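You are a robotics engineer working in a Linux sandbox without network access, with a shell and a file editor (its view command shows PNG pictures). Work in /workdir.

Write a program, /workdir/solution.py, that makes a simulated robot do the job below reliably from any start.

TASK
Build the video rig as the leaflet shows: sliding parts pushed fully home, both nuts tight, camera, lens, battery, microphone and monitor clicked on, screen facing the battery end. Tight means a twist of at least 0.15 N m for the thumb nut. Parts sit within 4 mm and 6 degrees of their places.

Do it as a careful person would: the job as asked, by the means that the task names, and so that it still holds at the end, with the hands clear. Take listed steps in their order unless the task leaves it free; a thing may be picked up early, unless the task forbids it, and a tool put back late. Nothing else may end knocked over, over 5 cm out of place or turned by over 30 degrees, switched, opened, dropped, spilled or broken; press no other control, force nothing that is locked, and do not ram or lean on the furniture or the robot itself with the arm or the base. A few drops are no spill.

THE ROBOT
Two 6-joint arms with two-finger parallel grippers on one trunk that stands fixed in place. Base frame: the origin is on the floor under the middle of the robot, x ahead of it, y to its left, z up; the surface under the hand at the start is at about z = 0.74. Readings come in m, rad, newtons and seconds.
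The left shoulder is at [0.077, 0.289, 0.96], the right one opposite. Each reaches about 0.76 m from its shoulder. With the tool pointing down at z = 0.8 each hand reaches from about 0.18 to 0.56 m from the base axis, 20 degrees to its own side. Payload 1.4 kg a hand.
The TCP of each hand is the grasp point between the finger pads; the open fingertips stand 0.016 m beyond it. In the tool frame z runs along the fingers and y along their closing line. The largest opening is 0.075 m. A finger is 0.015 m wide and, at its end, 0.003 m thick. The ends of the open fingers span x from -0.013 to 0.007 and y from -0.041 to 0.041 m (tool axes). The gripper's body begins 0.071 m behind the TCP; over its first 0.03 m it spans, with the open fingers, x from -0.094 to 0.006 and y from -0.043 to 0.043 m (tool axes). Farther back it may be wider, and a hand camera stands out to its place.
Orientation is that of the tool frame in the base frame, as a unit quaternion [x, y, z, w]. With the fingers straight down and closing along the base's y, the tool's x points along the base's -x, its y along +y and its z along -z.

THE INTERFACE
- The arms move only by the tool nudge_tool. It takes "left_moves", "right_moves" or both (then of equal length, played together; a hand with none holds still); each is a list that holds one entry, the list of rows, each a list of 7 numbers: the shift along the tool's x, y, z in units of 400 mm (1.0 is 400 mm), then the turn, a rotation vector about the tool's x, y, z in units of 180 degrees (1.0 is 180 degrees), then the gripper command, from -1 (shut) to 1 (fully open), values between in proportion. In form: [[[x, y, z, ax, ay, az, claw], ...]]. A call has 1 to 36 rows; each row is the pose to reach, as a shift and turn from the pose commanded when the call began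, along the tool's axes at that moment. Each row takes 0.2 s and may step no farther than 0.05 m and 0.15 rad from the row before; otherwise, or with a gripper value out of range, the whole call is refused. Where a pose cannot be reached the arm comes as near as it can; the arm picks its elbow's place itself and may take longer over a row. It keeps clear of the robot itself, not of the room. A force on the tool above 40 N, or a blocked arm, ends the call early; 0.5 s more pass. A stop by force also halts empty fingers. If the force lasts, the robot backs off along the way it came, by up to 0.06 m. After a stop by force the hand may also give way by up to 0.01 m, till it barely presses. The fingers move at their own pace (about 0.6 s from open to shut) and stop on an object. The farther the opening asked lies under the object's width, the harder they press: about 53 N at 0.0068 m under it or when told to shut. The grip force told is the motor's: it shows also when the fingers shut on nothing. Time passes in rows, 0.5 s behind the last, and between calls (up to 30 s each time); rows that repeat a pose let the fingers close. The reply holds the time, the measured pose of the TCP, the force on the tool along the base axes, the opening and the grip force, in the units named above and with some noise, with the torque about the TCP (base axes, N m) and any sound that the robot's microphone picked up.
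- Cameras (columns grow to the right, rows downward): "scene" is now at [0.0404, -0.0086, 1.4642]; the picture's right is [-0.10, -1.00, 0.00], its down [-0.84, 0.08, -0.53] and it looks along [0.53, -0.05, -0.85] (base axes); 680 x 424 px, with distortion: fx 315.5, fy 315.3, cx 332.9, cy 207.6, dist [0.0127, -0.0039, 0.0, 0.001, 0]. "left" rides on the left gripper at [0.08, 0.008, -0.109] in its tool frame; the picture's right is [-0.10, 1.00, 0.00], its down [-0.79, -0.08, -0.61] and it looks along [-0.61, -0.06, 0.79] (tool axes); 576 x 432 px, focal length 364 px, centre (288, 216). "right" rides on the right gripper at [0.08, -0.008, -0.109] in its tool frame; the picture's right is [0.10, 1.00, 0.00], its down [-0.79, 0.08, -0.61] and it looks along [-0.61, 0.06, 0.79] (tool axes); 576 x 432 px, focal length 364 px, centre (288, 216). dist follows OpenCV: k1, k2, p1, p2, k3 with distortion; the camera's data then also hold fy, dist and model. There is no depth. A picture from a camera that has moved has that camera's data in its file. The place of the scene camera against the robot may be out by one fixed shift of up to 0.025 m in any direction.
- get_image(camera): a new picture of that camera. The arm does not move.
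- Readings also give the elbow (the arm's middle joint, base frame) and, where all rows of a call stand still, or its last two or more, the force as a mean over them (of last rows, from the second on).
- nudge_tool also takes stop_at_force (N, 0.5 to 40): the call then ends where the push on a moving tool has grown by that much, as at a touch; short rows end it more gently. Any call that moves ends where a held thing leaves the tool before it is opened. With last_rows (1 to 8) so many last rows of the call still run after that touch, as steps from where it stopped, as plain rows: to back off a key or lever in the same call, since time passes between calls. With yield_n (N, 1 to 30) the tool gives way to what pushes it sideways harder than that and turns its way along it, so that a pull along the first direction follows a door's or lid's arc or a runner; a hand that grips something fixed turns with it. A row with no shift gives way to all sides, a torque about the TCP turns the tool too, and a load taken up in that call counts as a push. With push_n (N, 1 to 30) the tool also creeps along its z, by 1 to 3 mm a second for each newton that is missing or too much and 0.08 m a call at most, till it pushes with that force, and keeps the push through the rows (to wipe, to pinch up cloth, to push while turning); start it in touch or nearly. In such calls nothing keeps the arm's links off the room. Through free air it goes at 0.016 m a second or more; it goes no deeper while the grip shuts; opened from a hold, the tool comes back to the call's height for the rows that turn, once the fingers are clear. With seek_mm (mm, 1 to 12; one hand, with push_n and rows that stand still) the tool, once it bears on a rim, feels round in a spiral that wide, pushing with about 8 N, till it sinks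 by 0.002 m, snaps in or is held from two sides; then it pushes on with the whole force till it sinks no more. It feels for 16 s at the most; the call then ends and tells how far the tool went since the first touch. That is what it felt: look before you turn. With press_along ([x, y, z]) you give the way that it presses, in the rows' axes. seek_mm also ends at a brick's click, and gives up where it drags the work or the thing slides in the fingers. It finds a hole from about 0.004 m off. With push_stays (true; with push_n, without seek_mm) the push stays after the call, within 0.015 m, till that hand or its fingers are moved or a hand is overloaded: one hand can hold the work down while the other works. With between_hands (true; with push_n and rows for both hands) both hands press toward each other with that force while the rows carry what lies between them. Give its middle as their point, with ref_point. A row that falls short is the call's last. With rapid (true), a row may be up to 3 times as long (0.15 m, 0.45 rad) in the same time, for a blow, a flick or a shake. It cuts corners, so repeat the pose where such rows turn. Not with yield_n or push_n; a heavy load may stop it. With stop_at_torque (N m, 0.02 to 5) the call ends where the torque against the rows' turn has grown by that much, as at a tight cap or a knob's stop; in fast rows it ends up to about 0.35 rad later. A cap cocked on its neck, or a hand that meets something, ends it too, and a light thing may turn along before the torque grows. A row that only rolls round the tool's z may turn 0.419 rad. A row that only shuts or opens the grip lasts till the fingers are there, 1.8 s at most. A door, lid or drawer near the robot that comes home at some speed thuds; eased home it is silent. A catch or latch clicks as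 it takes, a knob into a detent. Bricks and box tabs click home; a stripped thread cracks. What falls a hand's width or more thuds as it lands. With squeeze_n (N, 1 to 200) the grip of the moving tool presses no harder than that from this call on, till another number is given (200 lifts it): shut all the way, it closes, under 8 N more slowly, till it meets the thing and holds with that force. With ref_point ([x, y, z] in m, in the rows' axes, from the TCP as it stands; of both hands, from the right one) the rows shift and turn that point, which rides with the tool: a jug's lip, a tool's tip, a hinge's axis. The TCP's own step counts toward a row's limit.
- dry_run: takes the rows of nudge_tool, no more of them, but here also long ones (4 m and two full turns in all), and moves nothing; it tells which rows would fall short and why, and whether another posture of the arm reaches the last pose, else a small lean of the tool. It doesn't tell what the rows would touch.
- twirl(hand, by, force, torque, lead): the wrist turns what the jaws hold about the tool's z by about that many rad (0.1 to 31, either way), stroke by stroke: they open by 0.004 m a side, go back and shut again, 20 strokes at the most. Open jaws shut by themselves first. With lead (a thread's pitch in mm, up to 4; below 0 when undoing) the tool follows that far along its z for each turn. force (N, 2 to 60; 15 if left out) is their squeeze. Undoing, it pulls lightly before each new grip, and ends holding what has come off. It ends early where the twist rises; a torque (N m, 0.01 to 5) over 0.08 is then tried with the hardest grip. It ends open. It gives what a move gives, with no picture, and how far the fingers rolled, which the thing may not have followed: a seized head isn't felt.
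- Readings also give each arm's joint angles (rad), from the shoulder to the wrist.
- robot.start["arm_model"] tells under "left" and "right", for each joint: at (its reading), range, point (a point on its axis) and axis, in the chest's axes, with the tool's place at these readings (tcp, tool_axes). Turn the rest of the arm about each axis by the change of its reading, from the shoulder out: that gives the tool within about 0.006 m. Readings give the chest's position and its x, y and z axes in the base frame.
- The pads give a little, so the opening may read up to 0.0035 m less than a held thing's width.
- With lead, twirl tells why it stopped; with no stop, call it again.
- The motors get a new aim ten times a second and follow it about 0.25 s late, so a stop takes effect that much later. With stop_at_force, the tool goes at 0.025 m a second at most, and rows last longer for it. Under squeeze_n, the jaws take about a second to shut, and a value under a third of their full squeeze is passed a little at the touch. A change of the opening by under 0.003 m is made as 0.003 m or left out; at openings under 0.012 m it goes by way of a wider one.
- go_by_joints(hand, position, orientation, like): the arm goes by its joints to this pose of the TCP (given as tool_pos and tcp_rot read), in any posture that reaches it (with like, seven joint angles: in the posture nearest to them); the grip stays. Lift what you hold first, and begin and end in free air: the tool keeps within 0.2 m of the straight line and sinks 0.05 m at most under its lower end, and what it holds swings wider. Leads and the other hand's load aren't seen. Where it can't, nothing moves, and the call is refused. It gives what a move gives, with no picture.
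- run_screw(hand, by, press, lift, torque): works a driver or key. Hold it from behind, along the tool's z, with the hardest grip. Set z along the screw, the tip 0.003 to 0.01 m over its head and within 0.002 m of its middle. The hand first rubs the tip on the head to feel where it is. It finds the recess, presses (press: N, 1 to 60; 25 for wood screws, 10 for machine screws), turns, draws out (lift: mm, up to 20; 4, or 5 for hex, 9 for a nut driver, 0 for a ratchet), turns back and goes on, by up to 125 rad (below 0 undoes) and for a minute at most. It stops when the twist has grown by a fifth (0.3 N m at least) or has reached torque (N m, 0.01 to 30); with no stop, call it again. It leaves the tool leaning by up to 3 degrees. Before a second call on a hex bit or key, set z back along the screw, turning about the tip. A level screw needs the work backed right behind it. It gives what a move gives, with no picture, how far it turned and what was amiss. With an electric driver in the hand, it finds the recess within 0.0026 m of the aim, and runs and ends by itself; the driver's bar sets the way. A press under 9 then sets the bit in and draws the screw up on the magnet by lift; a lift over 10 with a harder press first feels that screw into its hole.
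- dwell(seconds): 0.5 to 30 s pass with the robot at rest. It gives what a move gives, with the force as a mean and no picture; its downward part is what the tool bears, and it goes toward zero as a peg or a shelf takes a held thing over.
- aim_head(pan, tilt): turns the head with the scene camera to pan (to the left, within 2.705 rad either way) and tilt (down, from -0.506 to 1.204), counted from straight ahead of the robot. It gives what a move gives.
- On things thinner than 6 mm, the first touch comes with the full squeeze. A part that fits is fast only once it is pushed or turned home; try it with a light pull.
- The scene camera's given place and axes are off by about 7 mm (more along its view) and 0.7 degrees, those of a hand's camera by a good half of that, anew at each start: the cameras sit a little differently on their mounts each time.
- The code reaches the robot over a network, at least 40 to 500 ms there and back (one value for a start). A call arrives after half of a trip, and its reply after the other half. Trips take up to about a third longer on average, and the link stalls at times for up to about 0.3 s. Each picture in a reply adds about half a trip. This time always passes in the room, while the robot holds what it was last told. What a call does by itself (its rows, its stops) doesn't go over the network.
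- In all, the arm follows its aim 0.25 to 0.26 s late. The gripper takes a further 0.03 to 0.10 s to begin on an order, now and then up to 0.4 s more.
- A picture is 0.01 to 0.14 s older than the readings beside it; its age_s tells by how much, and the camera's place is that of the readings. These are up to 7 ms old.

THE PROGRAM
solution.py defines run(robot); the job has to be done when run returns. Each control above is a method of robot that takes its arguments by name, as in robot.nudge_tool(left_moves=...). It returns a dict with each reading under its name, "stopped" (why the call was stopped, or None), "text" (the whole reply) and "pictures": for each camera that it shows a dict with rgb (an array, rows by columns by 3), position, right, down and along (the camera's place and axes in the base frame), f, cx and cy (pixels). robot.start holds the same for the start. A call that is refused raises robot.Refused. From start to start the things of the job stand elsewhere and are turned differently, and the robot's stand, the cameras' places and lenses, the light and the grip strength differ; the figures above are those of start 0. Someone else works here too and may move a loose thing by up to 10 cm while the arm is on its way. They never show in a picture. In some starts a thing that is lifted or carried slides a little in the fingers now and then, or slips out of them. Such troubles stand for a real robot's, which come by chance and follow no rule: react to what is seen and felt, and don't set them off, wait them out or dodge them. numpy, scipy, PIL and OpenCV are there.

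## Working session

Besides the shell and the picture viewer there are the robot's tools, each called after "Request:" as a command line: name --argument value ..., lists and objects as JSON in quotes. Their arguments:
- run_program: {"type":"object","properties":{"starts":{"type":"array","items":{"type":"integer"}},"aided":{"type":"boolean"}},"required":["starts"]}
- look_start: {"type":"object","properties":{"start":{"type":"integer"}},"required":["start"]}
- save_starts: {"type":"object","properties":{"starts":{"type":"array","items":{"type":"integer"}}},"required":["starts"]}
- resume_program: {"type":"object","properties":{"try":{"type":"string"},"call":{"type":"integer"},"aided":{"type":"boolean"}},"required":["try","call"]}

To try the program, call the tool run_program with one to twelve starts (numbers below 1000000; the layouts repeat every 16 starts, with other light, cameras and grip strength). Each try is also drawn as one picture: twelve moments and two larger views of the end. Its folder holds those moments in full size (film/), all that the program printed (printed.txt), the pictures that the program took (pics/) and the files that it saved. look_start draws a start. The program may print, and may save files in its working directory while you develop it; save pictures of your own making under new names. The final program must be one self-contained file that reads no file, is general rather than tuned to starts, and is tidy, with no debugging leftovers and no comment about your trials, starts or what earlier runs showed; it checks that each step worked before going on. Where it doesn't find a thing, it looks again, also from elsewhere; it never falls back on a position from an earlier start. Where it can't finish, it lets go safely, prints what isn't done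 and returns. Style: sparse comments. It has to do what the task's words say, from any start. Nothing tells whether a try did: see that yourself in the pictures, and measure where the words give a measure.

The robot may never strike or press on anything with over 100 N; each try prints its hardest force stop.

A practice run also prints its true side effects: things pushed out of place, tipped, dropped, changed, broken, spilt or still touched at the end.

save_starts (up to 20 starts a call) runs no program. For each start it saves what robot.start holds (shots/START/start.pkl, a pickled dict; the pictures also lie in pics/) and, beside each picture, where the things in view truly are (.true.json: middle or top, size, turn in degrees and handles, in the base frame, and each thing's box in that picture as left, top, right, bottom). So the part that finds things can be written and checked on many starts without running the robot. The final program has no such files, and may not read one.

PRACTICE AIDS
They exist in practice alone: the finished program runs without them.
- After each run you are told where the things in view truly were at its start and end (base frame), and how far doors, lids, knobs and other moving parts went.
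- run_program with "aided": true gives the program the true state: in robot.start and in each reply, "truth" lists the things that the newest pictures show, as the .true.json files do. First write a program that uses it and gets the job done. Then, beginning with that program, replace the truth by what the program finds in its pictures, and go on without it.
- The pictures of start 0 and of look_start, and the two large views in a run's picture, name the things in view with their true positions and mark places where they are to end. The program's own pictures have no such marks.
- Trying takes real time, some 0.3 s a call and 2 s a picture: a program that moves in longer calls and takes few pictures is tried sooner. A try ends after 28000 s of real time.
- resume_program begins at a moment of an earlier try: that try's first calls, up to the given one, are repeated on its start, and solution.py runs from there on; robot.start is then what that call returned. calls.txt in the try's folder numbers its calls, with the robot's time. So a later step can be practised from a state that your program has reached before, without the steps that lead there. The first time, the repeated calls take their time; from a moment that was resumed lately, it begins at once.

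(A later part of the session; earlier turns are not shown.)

```bash
cd /workdir/dev; cat job.py build.py
```

```text
from build import *

PITCH, ROLL = 0.001, 0.14


def longest_stroke(arm, M, G):
    """The longest run of tool poses, a row apart, that turn a nut at M clockwise."""
    poses = np.array([M @ pose(rz(-ROLL * k)) @ G for k in range(65)])
    room = np.minimum(arm.solve(poses)[1], 0.3)
    for count in range(19, 5, -1):
        runs = np.lib.stride_tricks.sliding_window_view(room, count).min(1)
        if runs.max() > max(0.006 * count, 0.05):
            return poses[runs.argmax():][:count]
    return poses[:0]


class Builder(Fitter):
    """Takes the leaflet's steps."""

    def __init__(self, robot):
        super().__init__(robot)
        self.caught, self.unsure = False, set()

    def release(self, arm, thing, step, B, opening):
        depth = min(self.depth(thing, step, B), step.depth)
        with contextlib.suppress(Trouble):
            self.push(arm, thing, step, B, depth - 0.008 * (not opening), 0)
        thing.ride(self.base, step.at(depth))
        self.let_go(arm, opening)
        arm.slide(self.away(arm, arm.tool, -arm.tool[:3, 2]), 0.01)

    @contextlib.contextmanager
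    def braced(self, arm):
        """Holds the base down with the other hand's fingertips."""
        other, brace = self.other(arm), self.brace_for(arm, arm.q, self.base.M)
        if not brace:
            yield
            return
        arm.busy, other.opening = True, 0
        try:
            self.travel(other, self.base.M @ brace.G @ shift(z=-0.05), True)
            rig = self.see_rig(other.view(), self.rig())
            B = rig.place if rig else self.base.M
            other.slide(B @ brace.G @ shift(z=-0.045))
            other.settle(shift(z=0.005) @ B @ brace.G, 0.002)
            other.lean(B @ brace.G, -4 * Z, 0.016 * Z)
            other.lean(other.tool, -23 * Z, 0.016 * Z, 6)
            dbg('  brace', twist_between(B @ brace.G, other.tool) * 1000, other.force @ B[:3, :3])
            yield
        finally:
            with contextlib.suppress(Trouble):
                arm.lean(arm.goal, 0 * Z, 0 * Z)
                if not other.parked:
                    other.lean(other.goal, 0 * Z, 0 * Z)
                    other.slide(self.away(other, other.tool, -other.tool[:3, 2]), 0.01)
                    self.park(other)
            arm.busy = False

    def click(self, arm, thing, step, B):
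        """Pushes ever harder until the part clicks, and a little more."""
        with self.braced(arm) if step.way is X and not arm.clicked else contextlib.nullcontext():
            for force in range(7, step.force + 1, 3):
                self.push(arm, thing, step, B, step.depth, force, rows=2, wiggle=0.3)
                if arm.clicked:
                    break
            if arm.clicked and step.way is not X:
                self.push(arm, thing, step, B, step.depth, max(force + 4, 16), rows=2, wiggle=0.3)
        if arm.held and not arm.clicked:
            raise Trouble(f'the {step.name} does not click')
        thing.fast = True

    def press_home(self, arm, thing, step, B):
        for force in np.linspace(3, step.force, 4):
            if self.push(arm, thing, step, B, step.depth, force, rows=2) > step.depth + 0.009:
                raise Trouble(f'the hand slides off the {step.name}')

    def screw(self, arm, thing, step, B, grasp):
        """Runs the nut down in strokes with a light grip, until it withstands a firm twist twice."""
        depth = self.depth(thing, step, self.base.M)
        stroke = longest_stroke(arm, B @ thing.offset, grasp.G)
        if not len(stroke):
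            raise Trouble('the nut is out of reach')

        def stops(poses, squeeze, torque):
            here = np.argmin([gap(T, arm.goal)[1] for T in stroke])
            arm.grip(grasp.opening)
            arm.follow(stroke[here::-1], True)
            arm.correct(0.002)
            arm.grip(0, squeeze_n=squeeze)
            if abs(arm.width - grasp.width) > 0.005:
                raise Trouble('the grip on the nut failed')
            try:
                arm.follow([*poses, poses[-1]], squeeze_n=squeeze, stop_at_torque=torque)
            except Trouble as trouble:
                dbg('  stroke', squeeze, round(depth * 1000, 1), round(arm.width * 1000, 1), arm.reply[arm.side + '_moment'], str(trouble)[15:150])
                return 'torque' in str(trouble) or squeeze < 50
            dbg('  stroke', squeeze, round(depth * 1000, 1), round(arm.width * 1000, 1), arm.reply[arm.side + '_moment'], round(arm.twist, 2), len(poses))
            return False

        def firm():
            return stops([M for pair in zip(stroke, stroke[1:9]) for M in line(*pair, 0.01, 0.05)], 200, 0.3)

        arm.settle(min(stroke, key=lambda T: gap(T, arm.goal)[1]))
        try:
            for _ in range(int(80 / ROLL / len(stroke))):
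                if (stops(stroke[1:], 25, 0.18) or depth > step.depth + 0.0012) and firm() and firm():
                    thing.fast = True
                    break
                sink = PITCH * (len(stroke) - 2.5) * ROLL / (2 * PI)
                stroke, depth = shift(z=-sink * (depth < step.depth)) @ stroke, depth + sink
        finally:
            thing.ride(self.base, step.at(min(depth, step.depth)))
            self.let_go(arm, grasp.opening)
        arm.slide(self.away(arm, arm.tool, Z), 0.01)

    def onward(self, thing, step):
        """The arm, grasp and tool pose with which to get at a part that is on the rig."""
        options = []
        for arm, g in itertools.product(self.arms, ONWARD.get(step.name) or GRASPS[step.name]):
            if g.turn is None:
                continue
            G = g.turn @ g.G
            cost = g.cost + sum(1 + (g is h) for a, h in thing.failed if a is arm and gap(g.G, h.G)[1] < 0.8)
            if step.name == 'nut':
                stroke = longest_stroke(arm, thing.M, G)
                G, cost = (inv(thing.M) @ stroke[0], cost + 40 / len(stroke)) if len(stroke) else (G, np.inf)
            first = shift(*-0.008 * step.way * (not g.width)) @ G
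            T = np.array([arm.eased(thing.M @ first @ shift(z=-0.035)), thing.M @ first, self.base.M @ step.place @ G])
            qs, room = arm.solve(T)
            if room.min() > 0:
                free = min(self.clearance(arm, q, self.bodies(thing), g.width + 0.006) for q in qs)
                cost += strain(arm, T[1:]).max() + 0.1 * np.abs(qs[0] - arm.q).sum() + 100 * max(0.005 - free, 0)
                options += [(cost, arm, g, first)] * bool(free > 0.0005 and np.isfinite(cost))
        if not options:
            raise Trouble(f'the {step.name} is out of reach')
        return min(options, key=lambda option: option[0])[1:]

    def push_on(self, thing, step):
        """Brings a part that is on the rig the rest of its way."""
        arm, g, G = self.onward(thing, step)
        dbg('push on', step.name, arm.side, g.width, G[:3, 2], G[:3, 0])
        thing.failed.append((arm, g))
        arm.opening = g.opening
        self.travel(arm, self.away(arm, thing.M @ G, -(thing.M @ G)[:3, 2]), True)
        B = self.see_fitted(arm, thing, step)
        if B is None:
            self.shortfall(thing, step)
            raise Trouble(f'the {step.name} does not show')
        if step.name == 'nut':
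            self.screw(arm, thing, step, B, g)
            return arm
        arm.settle(B @ thing.offset @ G)
        arm.grip(0)
        arm.sound = None
        thing.ride(arm, inv(arm.tool) @ B @ thing.offset if g.width else inv(g.G))
        try:
            self.drive(arm, thing, step, B, step.depth)
            (self.click if step.clicks else self.press_home)(arm, thing, step, B)
        finally:
            self.release(arm, thing, step, B, g.opening)
        return arm

    def fit(self, arm):
        """Puts the held part on the rig, as far as this grasp allows."""
        thing, step, arm.sound = arm.held, self.step, None
        B, safe = self.bring(arm, step), -0.006 if step.name == 'nut' else min(0.5 * step.held, 0.03) - 0.002
        try:
            B = self.enter(arm, step, B)
            if step.name != 'nut' and self.drive(arm, thing, step, B, step.held) < safe:
                raise Trouble(f'the {step.name} jams')
            if step.clicks:
                self.click(arm, thing, step, B)
            elif step.held == step.depth:
                self.push(arm, thing, step, B, step.depth, step.force)
        except Trouble:
            depth = max(self.depth(thing, step, B), 0)
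            if not arm.clicked and self.push(arm, thing, step, B, -0.012, -2, rows=int(depth / 0.003) + 6) < safe:
                raise
            # What withstands that pull in its place is fast, though no click was heard.
            thing.fast = arm.clicked or step.clicks and depth > step.depth - 0.002
        self.release(arm, thing, step, B, arm.grasp.opening)

    def shortfall(self, thing, step, arm=None):
        """How far a part on the rig is from home, seen by this hand or else from a better place."""
        for attempt in range(3):
            if self.see_fitted(arm if arm and not attempt else self.overlook(thing, step), thing, step) is not None:
                return step.depth - self.depth(thing, step, self.base.M)
        if not self.see_rig(self.overlook(thing, step).view(), self.rig(step)):
            raise Missing(self.base)
        self.done.pop(step, None)
        self.lay(thing, thing.M)
        thing.fast = False
        raise Missing(thing)

    def advance(self):
        """Does what comes next for the present step, and tells whether the step is done then."""
        step, things = self.step, self.all(self.step.name)
        thing = next((t for t in things if t.carrier is self.base and t not in self.done.values()), None)
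        if thing:
            arm = self.push_on(thing, step)
        else:
            keep_out = outline(lanes(self.site, STEPS[STEPS.index(step):]))
            leg = min((self.plan(t, step, keep_out) for t in things if t.lying), key=lambda leg: leg.cost)
            arm, thing = leg.arm, leg.thing
            if not arm:
                thing.astray = True
                raise Trouble(f'there is no way to take the {thing.name}')
            self.carry_out(leg, self.fit)
            if leg.place is not None or step.held < step.depth:
                return False
        thing.fast, arm.sound = thing.fast and arm.sound != 'pop', None
        if self.shortfall(thing, step, arm) > 0.0025 and self.shortfall(thing, step) > 0.003:
            raise Trouble(f'the {step.name} is not home')
        if (step.clicks or step.name == 'nut') and not thing.fast:
            raise Trouble(f'the {step.name} is not fast')
        thing.ride(self.base, step.place)
        self.done[step] = thing
        return True

    def review(self, **allowed):
        """Pushes the named sliding parts home again unless they are seen to be nearer to it than allowed."""
        for step, thing in [(s, self.done[s]) for s in STEPS if s.name in allowed]:
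            def check():
                return allowed[step.name] and self.shortfall(thing, step) < allowed[step.name] or self.advance()

            self.step = step
            del self.done[step]
            self.unsure.add(step)
            with contextlib.suppress(Trouble, self.robot.Refused):
                self.persist(check, 2)
                self.unsure.remove(step)
            thing.ride(self.base, step.place)
            self.done[step] = thing

    def refasten(self):
        """After a pop: presses on the parts that had clicked, until one clicks again."""
        steps = [step for step in STEPS[::-1] if step.clicks and step in self.done]
        for arm in self.arms:
            arm.popped, arm.sound = False, None
        for step in steps:
            self.step = step
            with contextlib.suppress(Trouble, self.robot.Refused):
                self.persist(lambda: self.push_on(self.done[step], step), 0)
            if any(arm.clicked for arm in self.arms):
                return
        self.unsure.update(steps)

    def persist(self, action, patience=12):
        """Repeats an action until it tells that it is done, and gets out of so many troubles on the way."""
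        for thing in self.things:
            thing.trusted = thing.stuck = False
        for _ in range(50):
            try:
                for arm in self.arms:
                    if self.caught and not arm.parked:
                        self.set_free(arm)
                self.caught = False
                for thing in self.things:
                    if thing.astray:
                        self.search(thing)
                if action():
                    return
            except (Trouble, self.robot.Refused) as trouble:
                dbg('TROUBLE', trouble)
                patience, self.caught = patience - 1, True
                if patience < 0 or isinstance(trouble, Hopeless):
                    raise
                print(f'Trying again: {trouble}.')
        raise Trouble('it takes too many tries')

    def withdraw(self):
        """Lets go of whatever is held, low over the table, and takes the hands clear."""
        for arm in self.arms:
            for action in (self.set_free, self.lower, self.park):
                with contextlib.suppress(Trouble, self.robot.Refused):
                    if not arm.parked:
                        action(arm)

    def lower(self, arm):
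        if arm.held:
            low = np.vstack([skin_balls(arm.held.model, arm.held.M), arm.balls(arm.q)])
            with contextlib.suppress(Trouble):
                arm.slide(shift(z=-min(table_distance(low), body_distance(low, self.bodies(arm.held), 0.3))) @ arm.tool)
            self.lay(arm.held, arm.held.M)
            self.let_go(arm, arm.grasp.opening)
            arm.slide(self.away(arm, arm.tool, Z))

    def build(self):
        self.survey()
        dbg(self.mark('survey'))
        self.rate_sites()
        self.persist(self.make_room)
        dbg(self.mark('room'))
        for step in STEPS:
            self.step = step
            self.persist(self.advance)
            dbg(self.mark(step.name))
            if any(arm.popped for arm in self.arms):
                self.refasten()
            if step.name == 'focus':
                self.review(rod=0.0015, focus=0.0015)
            elif step.name == 'filter':
                self.review(rod=0.0015, matte=0.0015)
        self.review(rod=0, focus=0.0025, matte=0)
        dbg(self.mark('end'))


def run(robot):
    builder = Builder(robot)
    try:
        builder.build()
    except Exception as trouble:
        print(f'Stopped: {trouble}.')
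    builder.withdraw()
    undone = [step.name for step in STEPS if step not in builder.done or step in builder.unsure]
    print('Not done: ' + ', '.join(undone) if undone else 'The rig is built.')
from ground import *

# Shifts of the aim across the way, and how wide the part is stirred there.
PECKS = np.array([(0, 0, 4), (0, 0, 8), (0, 4, 8), (0, -4, 8), (0, 0, 8), (4, 0, 8), (-4, 0, 8)]) / 1000


def vagueness(view, model, M, others, point):
    """The variances of a model's pose at a point that a view like this would leave."""
    e, info, A = Edges(view, model, M, others, 2, 300), np.linalg.inv(spread(0.003, 0.02)), adjoint(shift(*-point))
    if e.n >= 8:
        J = e.offsets(M)[1] / np.sqrt(1 + 0.4 * np.bincount(e.group)[e.group, None])
        info += J.T @ J
    return np.diag(A @ np.linalg.inv(info) @ A.T)


class Fitter(Preparer):
    """Looks at the rig, and gets a held part into its seat there."""

    def rig(self, *without):
        return rig_model(tuple(step for step in STEPS if step in self.done and step not in without))

    def beside_rig(self, view):
        return self.bodies(*(t for t in self.things if self.base in (t, t.carrier)), view=view)

    def find(self, thing, views, last=None):
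        """With parts on it, the base is looked for as the rig, and only around its last spot."""
        if thing is not self.base or not self.done:
            return super().find(thing, views, last)
        model, matches = self.rig(), []
        for view, (x, y, yaw) in itertools.product(views[-3:], RNG.normal(size=(30, 3)) * [0.04, 0.04, 0.2]):
            M = inv(view.pose) @ last.M @ pose(rz(yaw), (x, y, 0))
            matches.append(Match(view, model, M, doubt(view, model, M, 0.012, 0.1), self.bodies(view=view)))
        best = max(matches, key=lambda m: m.quality * min(m.shown, 0.6))
        if best.quality * min(best.shown, 0.6) > 0.16:
            self.lay(thing, best.place)
        return thing.known

    def vantage(self, arm, step, T):
        """A tool pose near T from which the rig shows well past the hand and its load."""
        thing = arm.held
        held, load, found = [(thing.model, inv(arm.mount) @ thing.offset)], skin_balls(thing.model, thing.offset), []
        for move in itertools.product((-0.12, -0.06, 0, 0.06, 0.12), (-0.1, -0.05, 0, 0.05, 0.1), (0.01, 0.05)):
            q, room = arm.solve(shift(*move) @ T)
            if room > 0.02 and self.clearance(arm, q, self.bodies(thing), load=load) > 0.012:
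                M = inv(arm.at(q) @ arm.mount) @ self.base.M
                variances = vagueness(arm.glance, self.rig(), M, held, step.mouth)
                found.append((variances @ [1, 1, 1, 0.01, 0.01, 0.01] + 5e-5 * np.dot(move, move), move))
        return shift(*min(found, default=(0, 0.01 * Z))[1]) @ T

    def overlook(self, thing, step):
        """Takes an empty hand to where it sees well how deep a part sits on the rig."""
        B, point, found = self.base.M, apply(thing.offset, thing.model.centre), []
        for arm in self.arms:
            poses = [pose(rexp(RNG.normal(size=3) * 0.25) @ rz(RNG.uniform(-PI, PI)) @ DOWN, thing.centre)
                     @ shift(*RNG.uniform((-0.07, -0.08, -0.2), (0.07, 0.08, -0.07))) for _ in range(150)]
            qs, room = arm.solve(poses)
            for q in qs[room > 0.06][:30]:
                if self.clearance(arm, q, self.bodies(), FULL) > 0.022:
                    M = inv(arm.at(q) @ arm.mount) @ B
                    rig, part = (self.rig(step), M), (thing.model, M @ thing.offset)
                    variances = (vagueness(arm.bare, *rig, [part], point)
                                 + vagueness(arm.bare, *part, [rig], thing.model.centre))
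                    found.append((variances[:3] @ np.abs(step.way) * (1 + 0.5 * arm.parked), arm, q))
        if not found:
            raise Trouble(f'no hand can look at the {step.name}')
        _, arm, q = min(found, key=lambda f: f[0])
        dbg('  overlook', arm.side, round(np.sqrt(_) * 1000, 2), len(found))
        arm.opening = 0
        self.travel(arm, arm.at(q), True)
        return arm

    def see_rig(self, view, model, parts=()):
        """The rig's match in this view, or None. The parts are on the rig, but not in its model."""
        M = inv(view.pose) @ self.base.M
        others, matches = [(t.model, M @ t.offset) for t in parts] + self.beside_rig(view), []
        for slide, spin in ((0.003, 0.025), (0.012, 0.1)):
            matches.append(Match(view, model, M, doubt(view, model, M, slide, spin), others))
            if matches[-1].score > 0.45:
                break
        match = max(matches, key=lambda m: m.score - 0.08 * matches.index(m))
        dbg('  rig', f'{match.score:.2f} {match.colours:.2f}', match.n, twist_between(M, match.M) * 1000, len(matches)); parts or shot(view, [(model, match.M)] + others)
        if match.score < 0.28 or match.colours < 0.5:
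            return None
        if np.trace(match.cov[3:, 3:]) < 0.015 ** 2:
            self.lay(self.base, match.place)
            self.base.carrier.add(match)
            adjust(self.arms, self.spots)
            self.site = self.base.M
        return match

    def see_host(self, view, step, B):
        """The rig's pose as the part that takes the new one shows it, given that it is close to B."""
        host, rest = (rig_model(tuple(s for s in self.done if (s.name == step.host) == k), (step.host == 'base') == k)
                      for k in (True, False))
        M, A = inv(view.pose) @ B, adjoint(shift(*step.mouth))
        others = [(rest, M)] * bool(rest) + self.beside_rig(view)
        fit = Fit(view, host, M, A @ spread(0.001, 0.004) @ A.T, others)
        dbg('  host', f'{fit.score:.2f}', fit.n, twist_between(M @ shift(*step.mouth), fit.M @ shift(*step.mouth)) * 1000); shot(view, [(host, fit.M)] + others)
        return view.pose @ fit.M

    def see_fitted(self, arm, thing, step):
        """Measures how deep a part sits on the rig. Returns the rig's pose as this hand sees it, or None."""
        view, model = arm.view(), self.rig(step)
        rig = self.see_rig(view, model, [thing])
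        M = rig.M if rig else inv(view.pose) @ self.base.M
        A, way = adjoint(inv(thing.offset)), np.r_[step.way, 0, 0, 0] * (0.01 if step.depth > 0.03 else 0.005)
        cov = rig.cov if rig else doubt(view, model, M, 0.003, 0.02)
        cov = A @ cov @ A.T + spread(0.0007, 0.008) + np.outer(way, way)
        part = Match(view, thing.model, M @ thing.offset, cov, [(model, M)] + self.beside_rig(view))
        twist = twist_between(M @ thing.offset, part.M)
        depth = self.depth(thing, step, self.base.M) + np.linalg.norm(way) * way @ np.linalg.solve(cov, twist)
        dbg('  fitted', step.name, f'{part.score:.2f} {part.colours:.2f} {part.shown:.2f} depth {depth * 1000:.1f} of {step.depth * 1000}', twist * 1000); shot(view, [(model, M), (thing.model, part.M)])
        if part.score * part.colours < 0.25:
            return None
        thing.ride(self.base, step.at(min(depth, step.depth + 0.002)))
        return part.place @ inv(thing.offset)

    def depth(self, thing, step, B):
        """How far the part's leading point is past the mouth of its seat."""
        return (apply(inv(B) @ thing.M, step.lead) - step.mouth) @ step.way

    def poise(self, arm, step, B, aside=np.zeros(3), within=0.0007):
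        offset = arm.held.offset
        arm.settle(B @ shift(*aside) @ step.at(-0.005) @ inv(offset), within, apply(offset, step.lead))

    def push(self, arm, thing, step, B, depth, force, aside=np.zeros(3), rows=4, wiggle=0.5, stir=0.0):
        """Aims the part at a depth with a force on top, stirs it so wide, and tells how deep it is then."""
        M, lead = B @ shift(*aside) @ step.at(depth) @ shift(*step.lead), thing.offset @ shift(*step.lead)
        axes, poses = np.array([Y, np.cross(step.way, Y), step.way]), []
        for k, p in enumerate(spiral(stir)):
            rock = np.linalg.norm(p) * np.array([2.5 * np.sin(1.7 * k), 2.5 * np.cos(1.7 * k), 5 * np.sin(1.25 * k)])
            poses.append(M @ pose(rexp(rock @ axes), p @ axes) @ inv(lead))
        # The filter holds the matte box home while it goes in.
        load = force * step.way + 4 * X * (step.name == 'filter' and force > 0 and depth > 0.01)
        arm.lean(M @ inv(lead), B[:3, :3] @ load, lead[:3, 3], rows, wiggle, poses)
        dbg('  push', round(depth * 1000, 1), force, (apply(inv(B) @ thing.M, step.lead) - step.mouth) * 1000, rlog((inv(B) @ thing.M)[:3, :3]) * 1000, arm.force @ B[:3, :3])
        return self.depth(thing, step, B) - FLEX * force

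    def peck(self, arm, step, B, aside, stir):
        """Brings the part up to the mouth of its seat, pushes lightly, and tells how deep it gets."""
        arm.slide(B @ shift(*aside) @ step.at(0.002) @ inv(arm.held.offset), shake=True)
        if stir:
            depth = np.clip(self.depth(arm.held, step, B), 0, 0.002)
            self.push(arm, arm.held, step, B, depth, 2.3, aside, 3, stir=stir)
        return self.push(arm, arm.held, step, B, 0.005, 3, aside, 6)

    def threads(self, arm, step, B):
        """Gives the nut a first turn, and tells whether it withstands a light pull then."""
        thing, B = arm.held, B @ shift(*(apply(inv(B) @ arm.held.M, step.lead) - step.mouth) * [1, 1, 0])
        arm.slide(B @ step.at(0.005) @ step.twist @ inv(thing.offset), 0.028)
        thing.offset = thing.offset @ inv(step.twist)
        before = self.push(arm, thing, step, B, 0.002, 1)
        if before - self.push(arm, thing, step, B, before - 0.002, -3) < 0.0012:
            return True
        thing.offset = thing.offset @ step.twist
        arm.slide(B @ step.at(-0.005) @ inv(thing.offset), 0.028)
        return False

    def enter(self, arm, step, anchor):
        thing = arm.held
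        sight = unit(step.mouth - (step.at(0) @ inv(thing.offset) @ arm.mount)[:3, 3])
        hand = placed(step.at(0) @ inv(thing.offset), hand_shape(arm.side, round(1000 * arm.width)))
        side = max(pm(unit(np.cross(step.way, sight))),
                   key=lambda s: body_distance(hand, [(self.rig(), shift(*-0.007 * s))]))
        rim = {'filter': 0.007 * X * np.sign(side[0] + 1e-9), 'nut': 0.006 * side}.get(step.name, 0.007 * side)
        for attempt, (u, v, stir) in enumerate(PECKS):
            if attempt % 4 == 0:
                self.poise(arm, step, anchor, rim, 0.0012)
                view = arm.view()
                self.check_hold(arm, view)
                B = self.see_host(view, step, anchor)
                # A touch on the rim tells how far the picture misjudges the distance.
                likely, error = 3 * sight * (sight @ step.way) + step.way, self.peck(arm, step, B, rim, 0)
                B = B @ shift(*likely * np.clip(error, -0.004, 0.003) / (likely @ step.way))
                B = B @ shift(*step.way * min(error + 0.004, 0))
                self.push(arm, thing, step, B, -0.005, 0, rim, 3, 0)
            aside = u * side + v * np.cross(step.way, side)
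            self.poise(arm, step, B, aside)
            depth = self.peck(arm, step, B, aside, stir)
            if 0.0008 < depth < step.caught:
                depth = self.push(arm, thing, step, B, 0.005, 6, rows=2, stir=0.004)
            if depth > step.caught and (step.name != 'nut' or self.threads(arm, step, B)):
                return B
            self.push(arm, thing, step, B, -0.005, 0, aside, 3, 0)
        raise Trouble(f'the {step.name} does not go on')

    def drive(self, arm, thing, step, B, depth):
        """Slides the part on to this depth, harder and with some rocking where it lags. Tells how deep it gets."""
        reached, force, stuck = self.depth(thing, step, B), 2, False
        while reached < depth - 0.002 and force <= min(step.force, 12):
            aim, before = min(reached + 0.02, depth), reached
            reached = self.push(arm, thing, step, B, aim, force, rows=int((aim - reached) / 0.003) + 2,
                                stir=0.003 * (stuck and reached < depth - 0.005))
            stuck = reached < before + 0.003
            force += 2 * (stuck or reached < aim - 0.008)
        return reached

    def bring(self, arm, step):
        thing, back = arm.held, inv(arm.grasp.turn)
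        thing.offset, arm.seat, *arm.origins = (M @ back for M in (thing.offset, arm.seat, *arm.origins))
        self.travel(arm, self.vantage(arm, step, self.base.M @ step.at(-0.012) @ inv(thing.offset)), True)
        view = arm.view()
        self.check_hold(arm, view)
        rig = self.see_rig(view, self.rig())
        if not rig:
            raise Missing(self.base)
        hand = placed(step.at(step.held) @ inv(thing.offset), hand_shape(arm.side, round(1000 * arm.width)))
        if body_distance(hand, [(self.rig(), np.eye(4))]) < -0.0015:
            raise Trouble(f'the {step.name} has slid in the fingers')
        B = self.see_host(view, step, rig.place)
        self.travel(arm, B @ step.at(-0.012) @ inv(thing.offset))
        return B
```

```bash
cd /workdir/dev; cat grasps.py plan.py
```

```text
from motion import *

# The costs of grasps that only tow a part over the table, and of those that only get it out of a bad spot.
TOW, RESCUE = 6, 20


class Grasp:
    """A tool pose in a part's frame. Those that put the part on the rig have its turn there."""

    def __init__(self, G, width, cost=0.0, spare=18, turn=None, entry=None):
        self.G, self.width, self.cost, self.turn = G, width / 1000, cost, turn
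        self.opening = min((width + spare) / 1000, FULL)
        # A skewed grasp begins at another pose: the fingers swing the part into line, or swivel around the filter.
        self.skewed, self.entry = entry is not None, G if entry is None else entry
        self.tows, self.rescues = cost == TOW, cost >= RESCUE


def tool_at(tip, closing, approach):
    """The tool pose with the middle between its fingertips at this point, given in mm."""
    R = np.column_stack([np.cross(closing, approach), closing, approach])
    return pose(R, (np.array(tip) - R @ (-1.5, 0, 16)) / 1000)


def fan(points, closing, width, angles, reach=0, cost=0.0, spare=18, around=None, skew=0):
    """Grasps from many sides of the closing line, with the fingertips so far past each point."""
    grasps, around = [], (-Z if abs(closing[2]) < 0.99 else -X) if around is None else around
    for point, angle, sign in itertools.product(points, np.radians(angles), (1, -1)):
        approach = rexp(closing * angle) @ around
        G = tool_at(point + reach * approach, sign * closing, approach)
        for lean in np.radians(np.unique(pm(skew))):
            R = rexp(np.cross(closing, approach) * lean)
            entry = tool_at(point + reach * R @ approach, sign * R @ closing, R @ approach) if skew else None
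            grasps.append(Grasp(G, width, cost, spare, entry=entry))
    return grasps


def final(tip, closing, width, cameras, turns=(np.eye(3),), cost=0.0, spare=14, tilts=(0,)):
    """Grasps from above with the hand's camera on one of these sides, for each turn that leaves the part the same."""
    return [Grasp(pose(turn.T) @ tool_at(tip, closing * np.sign(np.cross(closing, -Z) @ camera),
                                         rexp(closing * np.radians(tilt)) @ -Z),
                  width, cost + abs(tilt) / 80, spare, pose(turn))
            for camera in cameras for turn in turns for tilt in tilts]


def rolled(points, width, rolls, angles, reach, cost, spare=14):
    """Grasps from around a cylinder that lies along x."""
    return [g for a in np.radians(rolls) for g in fan(points, rx(a) @ Y, width, angles, reach, cost, spare, rx(a) @ -Z)]


def tab(tilts):
    return final((0, 0, 83), X, 7.2, [Y, -Y], BOTH, tilts=tilts)


ROUND, STEEP, TILTS = np.arange(0, 360, 15), np.arange(-45, 46, 7.5), (0, -12, 12, -24, 24)
BOTH, TWELVE = (np.eye(3), rz(PI)), [rz(k * PI / 6) for k in range(12)]
GRASPS = {
    'rod': final((25, 0, -5.5), Y, 15, [-X], BOTH) + fan([(0, 0, -5)], Y, 15, STEEP, spare=14)
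    + rolled([(-76, 0, 0), (76, 0, 0)], 15, (-30, -15, 0, 15, 30), (0,), 8, 1.5),
    'lens': final((-46, 0, -11), Y, 48.4, [-X]) + final((-32, 0, -11), Y, 48.4, [X], cost=0.2)
    + final((-46, 0, -6), Y, 48.4, [-X], [rx(a) for a in (-0.45, -0.25, 0.25, 0.45)], 0.6)
    + fan([(-35, 0, 0)], Y, 48.4, ROUND, 11) + rolled([(-35, 0, 0)], 48.4, (-21, -14, 14, 21), (0,), 6, 0.6, 11)
    + rolled([(11, 0, 0)], 21.5, STEEP[::2], (0,), 9, 3)
    + rolled([(11, 0, 0)], 21.5, (-57, -51, 51, 57), (0,), 6, 3.5, 12)
    + fan([(-35, 0, 1)], Y, 48, TILTS, cost=RESCUE) + fan([(-35, 0, 6)], Y, 46, TILTS, cost=RESCUE + 1),
    'focus': final((0, 0, -8), X, 24.8, [Y, -Y], tilts=TILTS[:3])
    + fan([(0, -8, -8), (0, 18, -8)], X, 24.8, STEEP, cost=0.1)
    + fan([(0, 0, 3), (0, 22, 3)], X, 24.8, STEEP[::2], 3, 2.0, 24, skew=14),
    'matte': final((-4, 0, 83), X, 40, [Y, -Y], tilts=TILTS)
    + fan([(-4, 0, 66), (-4, -22, 72), (-4, 22, 72)], X, 40, STEEP)
    + fan([(-4, 0, 88)], X, 40, STEEP[::2], 16, 2.0, 35, skew=14)
    + fan([(-4, 0, 90)], X, 40, STEEP[::2], 16, 3.0, 35, skew=28)
    + fan([(-9, y, 42) for y in pm(50.7)], Y, 2.5, np.arange(-30, 46, 15), cost=RESCUE, around=X),
    'filter': tab(range(-36, 37, 6))
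    + [Grasp(g.G, 7.2, 2.5 + abs(first - last) / 80, 14, g.turn, entry.G) for first in range(-60, 61, 6)
       for last in TILTS[1:] if first != last for entry, g in zip(tab([first]), tab([last]))]
    + [g for s in (1, -1) for g in fan([(1.6 * s, 0, 87)], Y, 32, STEEP, cost=0.5, around=s * X)],
    'plate': final((0, 0, 2), Y, 44, [X, -X], tilts=TILTS)
    + fan([(0, 0, 2.5), (-20, 0, 2.5), (20, 0, 2.5)], Y, 44, STEEP, cost=0.1)
    + fan([(68, 0, 10.5)], X, 12, STEEP, cost=1.5) + fan([(-68, 0, 10.5)], X, 20, STEEP, cost=1.5),
    'battery': final((0, 0, 30), Y, 56, [X, -X], BOTH, tilts=TILTS) + final((0, 0, 35), X, 32, [Y, -Y], BOTH, 0.4)
    + final((4, 0, 42), Y, 56, [X], BOTH, 0.3)
    + fan([(0, 0, 30), (0, 0, 40)], Y, 56, ROUND, 12) + fan([(0, 0, 30)], X, 32, ROUND, 8)
    + fan([(0, 0, 30)], Z, 60, ROUND, 10, 0.2),
    'camera': final((0, 0, 35), Y, 58, [X, -X], spare=17) + fan([(0, 0, 38)], Y, 58, ROUND, 6)
    + fan([(0, 0, 35), (-8, 0, 35), (8, 0, 35)], Z, 70, ROUND, 2, 1.0)
    + fan([(-25, 0, 83), (25, 0, 83)], X, 5.7, ROUND, 7, 6),
    'mic': final((0, 0, 6), Y, 30, [X, -X], tilts=TILTS) + fan([(0, 0, 7)], X, 30, ROUND, 8, 0.2)
    + rolled([(26, 0, 36.3)], 19.8, ROUND, (-30, -15, 0, 15, 30), 5, 0.33)
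    + rolled([(26, 0, 36.3)], 19.8, ROUND, (-30, -15, 0, 15, 30), 9, 0.2)
    + rolled([(-42, 0, 36.3)], 28.8, ROUND, (-34, 0, 34), 9, 1.5),
    'monitor': final((0, 0, 42), X, 16, [Y, -Y], tilts=TILTS) + fan([(0, 0, 41)], X, 16, ROUND, 2)
    + fan([(-6, 0, 5), (8, 0, 2)], Y, 30, ROUND, cost=0.3)
    + fan([(-3, -16, 41), (-3, 16, 41), (-3, -25, 41), (-3, 25, 41)], Z, 54, STEEP * 1.5, cost=0.3, spare=16),
    'nut': [g for R in TWELVE for g in final((0, 0, 5), R @ Y, 22, [R @ X], TWELVE)]
    + [g for R in TWELVE[:6] for g in fan([(0, 0, 10)], R @ Y, 22, ROUND, 6)]
    + [g for R in TWELVE[:6] for g in fan([(0, 0, 12)], R @ Y, 22, (-68, -53, 53, 68), 5, 0.5)],
}


def pokes(tip, approaches, cost=0.0, rolls=4):
    """Poses of the shut fingers with their tips at a point, from these directions and with any roll."""
    return [Grasp(tool_at(tip, rexp(a * roll) @ unit(np.cross(a, X)), a), 0, cost + 2 * (1 + a[2]), 0, np.eye(4))
            for a in approaches for roll in np.arange(rolls) * 2 * PI / rolls]


def prods(name, tip, tilts, leans=(0,), cost=0.0):
    """Pokes that just touch the front of a sliding part near a point, best with the flat of a finger."""
    found, own, hand = [], [(MODELS[name], np.eye(4))], hand_shape('left', 0)
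    for g in pokes(tip, [rx(lean) @ ry(-tilt) @ -Z for tilt in tilts for lean in leans], cost, 12):
        poses = (shift(-back) @ g.G for back in np.arange(0, 0.012, 0.0005))
        G = next((G for G in poses if body_distance(placed(G, hand), own) > 0), g.G)
        if body_distance(placed(G, hand[hand[:, 2] < -0.02]), own) > 0.002 and G is not g.G:
            found.append(Grasp(G, 0, g.cost + 0.5 * abs(G[0, 0]), 0, np.eye(4)))
    return found


# Grasps with which a part that is on the rig is brought the rest of its way, where not those that put it on.
ONWARD = {'rod': final((-5, 0, -5.5), Y, 15, [-X, X], spare=12)
          + final((-50, 0, -5.5), Y, 15, [-X, X], cost=0.3, spare=12)
          + prods('rod', (-100, 0, -7), (0, 0.12, 0.25, 0.4, 0.55), (-0.5, -0.25, 0, 0.25, 0.5), 0.5),
          'focus': prods('focus', (-12.4, 0, 2), (0, 0.17, 0.3), (-0.2, 0, 0.2))
          + prods('focus', (-12.4, 17, 5), (0.1, 0.2, 0.3), (-0.75, -0.9, -1.05), 1)
          + prods('focus', (-12.4, -47, 2), (0.2, 0.3, 0.4), (0.2, 0.35, 0.5, 0.65), 3),
          'matte': prods('matte', (-24, 0, 8), (0.12, 0.25, 0.4, 0.55), (-0.5, -0.25, 0, 0.25, 0.5))
          + final((-4, 0, 83), X, 40, [Y, -Y], cost=1, tilts=TILTS),
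          'nut': final((0, 0, 5), Y, 22, [X], spare=18)}
TONGUE = final((43, 0, 47), X, 10.6, [Y, -Y], spare=24, tilts=TILTS)
BRACES = [g for a, out in itertools.product((0.8, 0.5, 0.2), (0.8, 0, 1.5)) for s in (1, -1)
          for g in pokes((73, 54 * s, 13.5), [rz(s * out) @ ry(a) @ -Z])]


@functools.cache
def usable(name, side):
    """The grasps in which the hand can come in and shut without touching the part elsewhere."""
    own = [(MODELS[name], np.eye(4))]

    def fits(g):
        shut, wide = (hand_shape(side, round(1000 * w)) for w in (g.width + 0.003, g.opening))
        poses = [(g.entry @ shift(z=-back), wide) for back in (0, 0.012, 0.03)] + [(g.G, shut)]
        return all(body_distance(placed(M, balls), own) > 0.0004 for M, balls in poses)

    return [g for g in GRASPS[name] if g.rescues or fits(g)]


class Step:
    """A part's place on the rig, the way it goes there, how far, its leading point and what takes it. In mm."""

    def __init__(self, name, place, way, depth, lead, host, force, held=None):
        self.name, self.place, self.way, self.depth = name, shift(*np.array(place) / 1000), way, depth / 1000
        self.lead, self.host, self.force, self.held = np.array(lead) / 1000, host, force, (held or depth) / 1000
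        self.caught, self.twist = (-np.inf, pose(rz(-1.2))) if name == 'nut' else (0.004, np.eye(4))
        self.solids, self.clicks, self.mouth = at(SHAPES[name], *place), force > 20, apply(self.at(0), self.lead)

    def at(self, depth):
        return shift(*self.way * (depth - self.depth)) @ self.place


STEPS = [Step('rod', (-112.5, 30, 31.1), X, 65, (100, 0, 0), 'base', 11, 42),
         Step('rod', (-112.5, -30, 31.1), X, 65, (100, 0, 0), 'base', 11, 42),
         Step('focus', (-89.9, 0, 31.1), X, 135, (12.4, 0, 0), 'rod', 12, 115),
         Step('camera', (-32.5, 0, 47), -Z, 6.5, (0, 0, 0), 'base', 37),
         Step('lens', (-78.7, 0, 87), X, 8.8, (10, 0, 0), 'camera', 37),
         Step('matte', (-168.3, 0, 30.3), X, 60.2, (16, 0, 0), 'rod', 12),
         Step('battery', (43, 0, 46.7), -Z, 11.3, (0, 0, 0), 'base', 37),
         Step('filter', (-160.2, 0, 46.7), -Z, 79.5, (0, 0, 0), 'matte', 8),
         Step('plate', (-32.5, 0, 117.1), -Z, 17.5, (0, 0, 0), 'camera', 10),
         Step('nut', (-57.5, 0, 125.8), -Z, 8.8, (0, 0, 0), 'camera', 4, 2),
         Step('nut', (-7.5, 0, 125.8), -Z, 8.8, (0, 0, 0), 'camera', 4, 2),
         Step('mic', (-100.5, 0, 125.8), -Z, 8.8, (0, 0, 0), 'plate', 37),
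         Step('monitor', (35.5, 0, 125.8), -Z, 8.8, (0, 0, 0), 'plate', 37)]


@functools.cache
def rig_model(steps, base=True):
    """The parts of these steps in their places, as one model."""
    solids = SHAPES['base'] * base + [solid for step in steps for solid in step.solids]
    return Model(solids) if solids else None
import collections
from scipy.spatial import cKDTree
from grasps import *

# The stances in which parts are put down, where not only upright.
STEADY = {'camera': [0, 1, 2, 3, 4], 'monitor': [0, 1, 2, 3], 'battery': [0, 1, 2, 3, 4], 'mic': [1, 2, 3],
          'nut': [0, 2]}
LIFT = 0.035
GRID = np.stack(np.meshgrid(np.arange(0.21, 0.56, 0.01), np.arange(-0.56, 0.6, 0.01)), -1).reshape(-1, 2)
# How far these points of the table lie outside the zone that each hand reaches well.
REMOTE = np.array([np.maximum(np.abs(np.hypot(*(GRID - root(side)[:2]).T) - 0.34) - 0.09, 0) for side in SIDE])
Leg = collections.namedtuple('Leg', 'cost thing arm grasp place', defaults=[None] * 3)


def outline(bodies):
    """Points that cover the bodies as seen from above."""
    points = np.vstack([apply(M, model.skin)[:, :2] for model, M in bodies] + [np.full((1, 2), 9)])
    return np.unique(np.round(points / 0.006), axis=0) * 0.006


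def built(B, steps=STEPS):
    return [(MODELS['base'], B)] + [(MODELS[s.name], B @ s.place) for s in steps]


def lanes(B, steps=STEPS):
    """The rig with the room that its sliding parts need."""
    return built(B) + [(MODELS[s.name], B @ s.at(depth)) for s in steps if s.way is X
                       for depth in np.arange(-0.015, s.depth, 0.02)]


def strain(arm, poses, least=0.03):
    """A cost for tool poses that grows toward the end of the arm's reach."""
    room = arm.solve(poses)[1]
    return np.where(room > least, 6 * np.maximum(0.15 - room, 0) + 5 * (room < 0.03), np.inf)


def fitting_cost(arm, B, step, grasps, least):
    """What it costs to put the part on with each grasp, for one or many poses of the base."""
    cost = np.full(B.shape[:-2] + (len(grasps),), np.inf)
    for k, g in enumerate(grasps):
        if g.turn is not None:
            poses = [shift(z=0.008) @ step.at(-0.015), step.place @ step.twist]
            cost[..., k] = strain(arm, B[..., None, :, :] @ (np.array(poses) @ g.turn @ g.G), least).max(-1)
    return cost


class Planner(Mover):
    """Chooses grasps, and places where a part is put down to be gripped anew."""

    def placements(self, thing, keep_out, stances=None):
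        """Poses in which the part could be put down, with what they cost."""
        cradled = thing.name in ('rod', 'filter')
        found = [(M, 0.5) for M in self.slots(thing) * (cradled and not stances)]
        taken = cKDTree(np.vstack([outline(self.bodies(thing)), keep_out]))
        free, spots = np.minimum(taken.query(GRID)[0], self.margin(GRID) - 0.01), []
        for remote, count in ((REMOTE[0], 4), (REMOTE[1], 8), (REMOTE.max(0), 15)):
            worth = np.minimum(free - thing.model.radius, 0.05) - 0.5 * remote + 0.01 * free
            worth[(free < 0.03) | (remote > 0.15)] = -1
            while len(spots) < count and worth.max() > -1:
                spots.append(GRID[worth.argmax()])
                worth[np.linalg.norm(GRID - spots[-1], axis=1) < (0.08 if count < 15 else 0.04)] = -1
        tried = [sum(np.hypot(*p - M[:2, 3]) < 0.06 for M in thing.visited) for p in spots]
        stances = stances or [STANCES[thing.name][k] for k in STEADY.get(thing.name, [0])]
        for S, yaw in itertools.product(stances, np.arange(16) * PI / 8):
            shape = thin(outline([(thing.model, pose(rz(yaw)) @ S)])[:-1], 60)
            points = np.reshape(spots, (-1, 1, 2)) + shape
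            room = np.minimum(taken.query(points)[0], self.margin(points)).min(1, initial=1)
            found += [(on_table(*p, yaw) @ S, 2 * cradled + 8 * max(0.05 - r, 0) + visits)
                      for p, r, visits in zip(spots, room, tried) if r > 0.018]
        return found

    def towings(self, thing):
        """Poses to which the part could be drawn over the table."""
        found = []
        for R in TWELVE * thing.portable:
            for distance in (0.02, 0.04, 0.06, 0.08):
                M = shift(*distance * R[0]) @ thing.M
                balls = skin_balls(thing.model, M)
                if body_distance(balls, self.bodies(thing)) < 0.01:
                    break
                found += [(M, 1 - 10 * distance)] * int(self.margin(balls[:, :2]).min() > 0.01)
        return found

    def touched(self, balls, thing):
        margin = 0.001 if isinstance(thing.carrier, Perch) else 0.004
        return [t for t in self.things if t is not thing and body_distance(balls, [(t.model, t.M)]) < (
            -0.0005 if t.name == thing.name + ' rest' else margin)]

    def in_the_way(self, arm, thing, T, grasp, rig=(), margin=0.002):
        """The things that keep the open hand from this pose, or None if the robot or the rig to come does."""
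        poses = np.array([T, T @ shift(z=-0.02), T @ shift(z=-0.045), shift(z=LIFT) @ T])
        (qs, room), opening = arm.solve(poses), grasp.opening
        if room.min() < 0 or min(self.clearance(arm, q, [], opening, table=False) for q in qs) < margin:
            return None
        eye, balls = (poses[2] @ arm.mount)[:3, 3], np.vstack([arm.balls(q, opening) for q in qs])
        if STAND.cast(eye, apply(T, [(0, 0, 0.01)]) - 0.005 * X - eye)[0][0] < 1 or body_distance(balls, rig) < 0.015:
            return None
        hand, own = hand_shape(arm.side, round(1000 * opening)), [(thing.model, inv(grasp.entry))]
        for back in (0.045, 0.065, 0.085):
            if body_distance(placed(shift(z=-back), hand), own) < 0.011:
                balls = np.vstack([balls, placed(T @ shift(z=-back - 0.02), hand)])
        return self.touched(balls, thing)

    def in_the_lane(self, arm, thing, step, grasp):
        """The things that keep the hand from putting the part on, or None if the arm or the rig does."""
        poses = self.site @ np.array([step.at(depth) for depth in np.linspace(step.held, -0.015, 5)])
        qs, rig = arm.solve(poses @ grasp.turn @ grasp.G)[0], built(self.site, STEPS[:STEPS.index(step)])
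        if min(self.clearance(arm, q, rig, grasp.width + more) for q in qs[::4] for more in (-0.004, 0.006)) < 0.0005:
            return None
        if step.name == 'lens' and not self.brace_for(arm, qs[0], self.site):
            return None
        if step is not self.step:
            return []
        balls = np.vstack([arm.balls(q, grasp.opening) for q in qs] + [skin_balls(thing.model, M) for M in poses])
        return [t for t in self.touched(balls, thing) if t.loose]

    def brace_for(self, arm, q, B):
        """A tool pose in which the other arm can hold the base down while this one pushes from these joint angles."""
        other, rig = self.other(arm), built(B, STEPS[:5])
        poses = B @ np.array([g.G for g in BRACES])
        costs = np.maximum(strain(other, poses), strain(other, poses @ shift(z=-0.05))) + [g.cost for g in BRACES]
        # The robot keeps the commanded poses apart, and these lie far beyond the soft arms.
        pushing = np.vstack([arm.balls(q + arm.yield_to(q, force * B[:3, 0], 0 * Z), 0.06) for force in (0, 20, 40)])
        best, least = None, np.inf
        for k in np.argsort(costs):
            if costs[k] >= least:
                break
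            joints = other.solve(shift(z=0.005) @ poses[k])[0]
            balls, pressing = (other.balls(joints + other.yield_to(joints, -force * Z, 0.016 * Z), 0.001)
                               for force in (0, 25))
            room = min(min(arm_distance(b, pushing), stand_distance(b) + 0.01) for b in (balls, pressing))
            free = min(body_distance(balls, rig + [(t.model, t.M) for t in self.things if t.loose and arm.held]),
                       table_distance(balls) - 0.008, leaflet_distance(balls, self.leaflet) - 0.015)
            if room > 0.012 and free > 0.002 and costs[k] + 30 * max(0.05 - room, 0) < least:
                best, least = BRACES[k], costs[k] + 30 * max(0.05 - room, 0)
        return best

    def plan(self, thing, step, keep_out, waiting=()):
        """The first leg of a part's cheapest way onto the rig. If other things wait for it, it is only put aside."""
        options = [(arm, g) for arm in self.arms for g in usable(thing.name, arm.side)]
        tows = np.array([g.tows for _, g in options])
        nearby = [(thing.M, np.inf)] + (self.towings(thing) if tows.any() else [])
        places, putting = (np.array(a) for a in zip(*nearby, *self.placements(thing, keep_out)))
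        gripping, fitting = [], []
        for arm in self.arms:
            grasps = usable(thing.name, arm.side)
            T, cost = places[:, None] @ np.array([g.G for g in grasps]), np.array([g.cost for g in grasps])
            T[0] = thing.M @ np.array([g.entry for g in grasps])
            low = np.zeros(T.shape[:2])
            for k, g in enumerate(grasps):
                balls = hand_shape(arm.side, round(1000 * g.opening))
                rows, index = np.unique(T[:, k, 2].round(5), axis=0, return_inverse=True)
                low[:, k] = ((rows[:, :3] @ balls[:, :3].T - balls[:, 3] * 1.4).min(1) + rows[:, 3])[index]
            wrist, tilt = T[..., 2, 3] - T[..., 2, :3] @ HAND - TABLE, 1 + T[..., 2, 2]
            ok = (low > TABLE + 0.0012) & (tilt < 0.8) & (wrist > 0.11)
            c = np.where(ok, 0.8 * tilt + 4 * np.maximum(tilt - 0.5, 0) + 100 * np.maximum(0.135 - wrist, 0), np.inf)
            c[ok] += np.maximum(strain(arm, T[ok], 0), strain(arm, shift(z=LIFT) @ T[ok], 0))
            gripping.append(c + cost / 2)
            fitting.append(fitting_cost(arm, self.site, step, grasps, 0) + cost / 2)
        gripping, fitting = np.hstack(gripping), np.hstack(fitting)
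        failures = np.array([1.5 * thing.failed.count((arm.side, g.G.tobytes())) for arm, g in options])
        gripping[0] += failures
        square = failures + [np.inf if g.skewed or g.tows or g.rescues else 0 for _, g in options]
        putting = np.where((np.arange(len(places)) < len(nearby))[:, None] == tows, 1 + putting[:, None], np.inf)
        checked, anywhere, rig = {}, False, built(self.site, STEPS[:STEPS.index(step)]) * (step is not self.step)
        while True:
            to_go, legs = fitting, []
            for _ in range(4):
                onward = gripping + square + to_go
                through = gripping + putting + onward.min(1)[:, None]
                legs.append((through.min(0), through.argmin(0), onward.argmin(1)))
                to_go = np.minimum(fitting, legs[-1][0])
            total = gripping[0] + (legs[-1][0] if waiting else to_go)
            k = total.argmin()
            if not np.isfinite(total[k]):
                if not waiting or anywhere:
                    return Leg(np.inf, thing)
                # There may be more room later, so any place will do for now.
                anywhere, fitting = True, np.full(len(options), 10.0)
                checked.update({(-1, k): [] for k in range(len(options))})
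                continue
            path = [(0, k)]
            for cost, place, pick in legs[::-1]:
                if cost[k] < fitting[k] or waiting and len(path) == 1:
                    path += [(place[k], k), (place[k], pick[place[k]])]
                    k = path[-1][1]
            for p, k in [leg for leg in path + [(-1, k)] if leg not in checked]:
                arm, g = options[k]
                costs, tight = fitting if p < 0 else gripping[p], 0
                if p < 0:
                    found = self.in_the_lane(arm, thing, step, g)
                else:
                    grip = arm, thing, places[p] @ (g.G if p else g.entry), g, rig if p or not waiting else ()
                    found = self.in_the_way(*grip, 0.018 if p else 0.01)
                    for margin, extra in ((0.002, 3), (-0.005, 9)):
                        if found is None and p < len(nearby):
                            found, tight = self.in_the_way(*grip, margin), extra
                checked[p, k] = found
                if found != [] or tight:
                    loose = found is not None and all(p <= 0 and t.portable and t not in waiting for t in found)
                    costs[k] += 4 * len(found) + tight if loose else np.inf
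                    break
            else:
                self.path = [(p, *options[k], places[p]) for p, k in path]
                (arm, g), found = options[path[0][1]], checked[path[0]] or checked[-1, path[-1][1]]
                if not found:
                    return Leg(total.min(), thing, arm, g, places[path[1][0]] if len(path) > 1 else None)
                hand = placed(thing.M @ g.entry, hand_shape(arm.side, round(1000 * g.opening)))[:, :2]
                leg = self.put_aside(found[0], np.vstack([keep_out, hand]), (*waiting, thing))
                if leg.arm:
                    return leg._replace(cost=total.min())
                if checked[path[0]]:
                    gripping[path[0]] = np.inf
                else:
                    fitting[path[-1][1]] = np.inf

    def step_for(self, thing):
        return next(s for s in STEPS if s.name == thing.name and s not in self.done)

    def put_aside(self, thing, keep_out, waiting):
        return self.plan(thing, self.step_for(thing), np.vstack([keep_out, outline([(thing.model, thing.M)])]), waiting)
```

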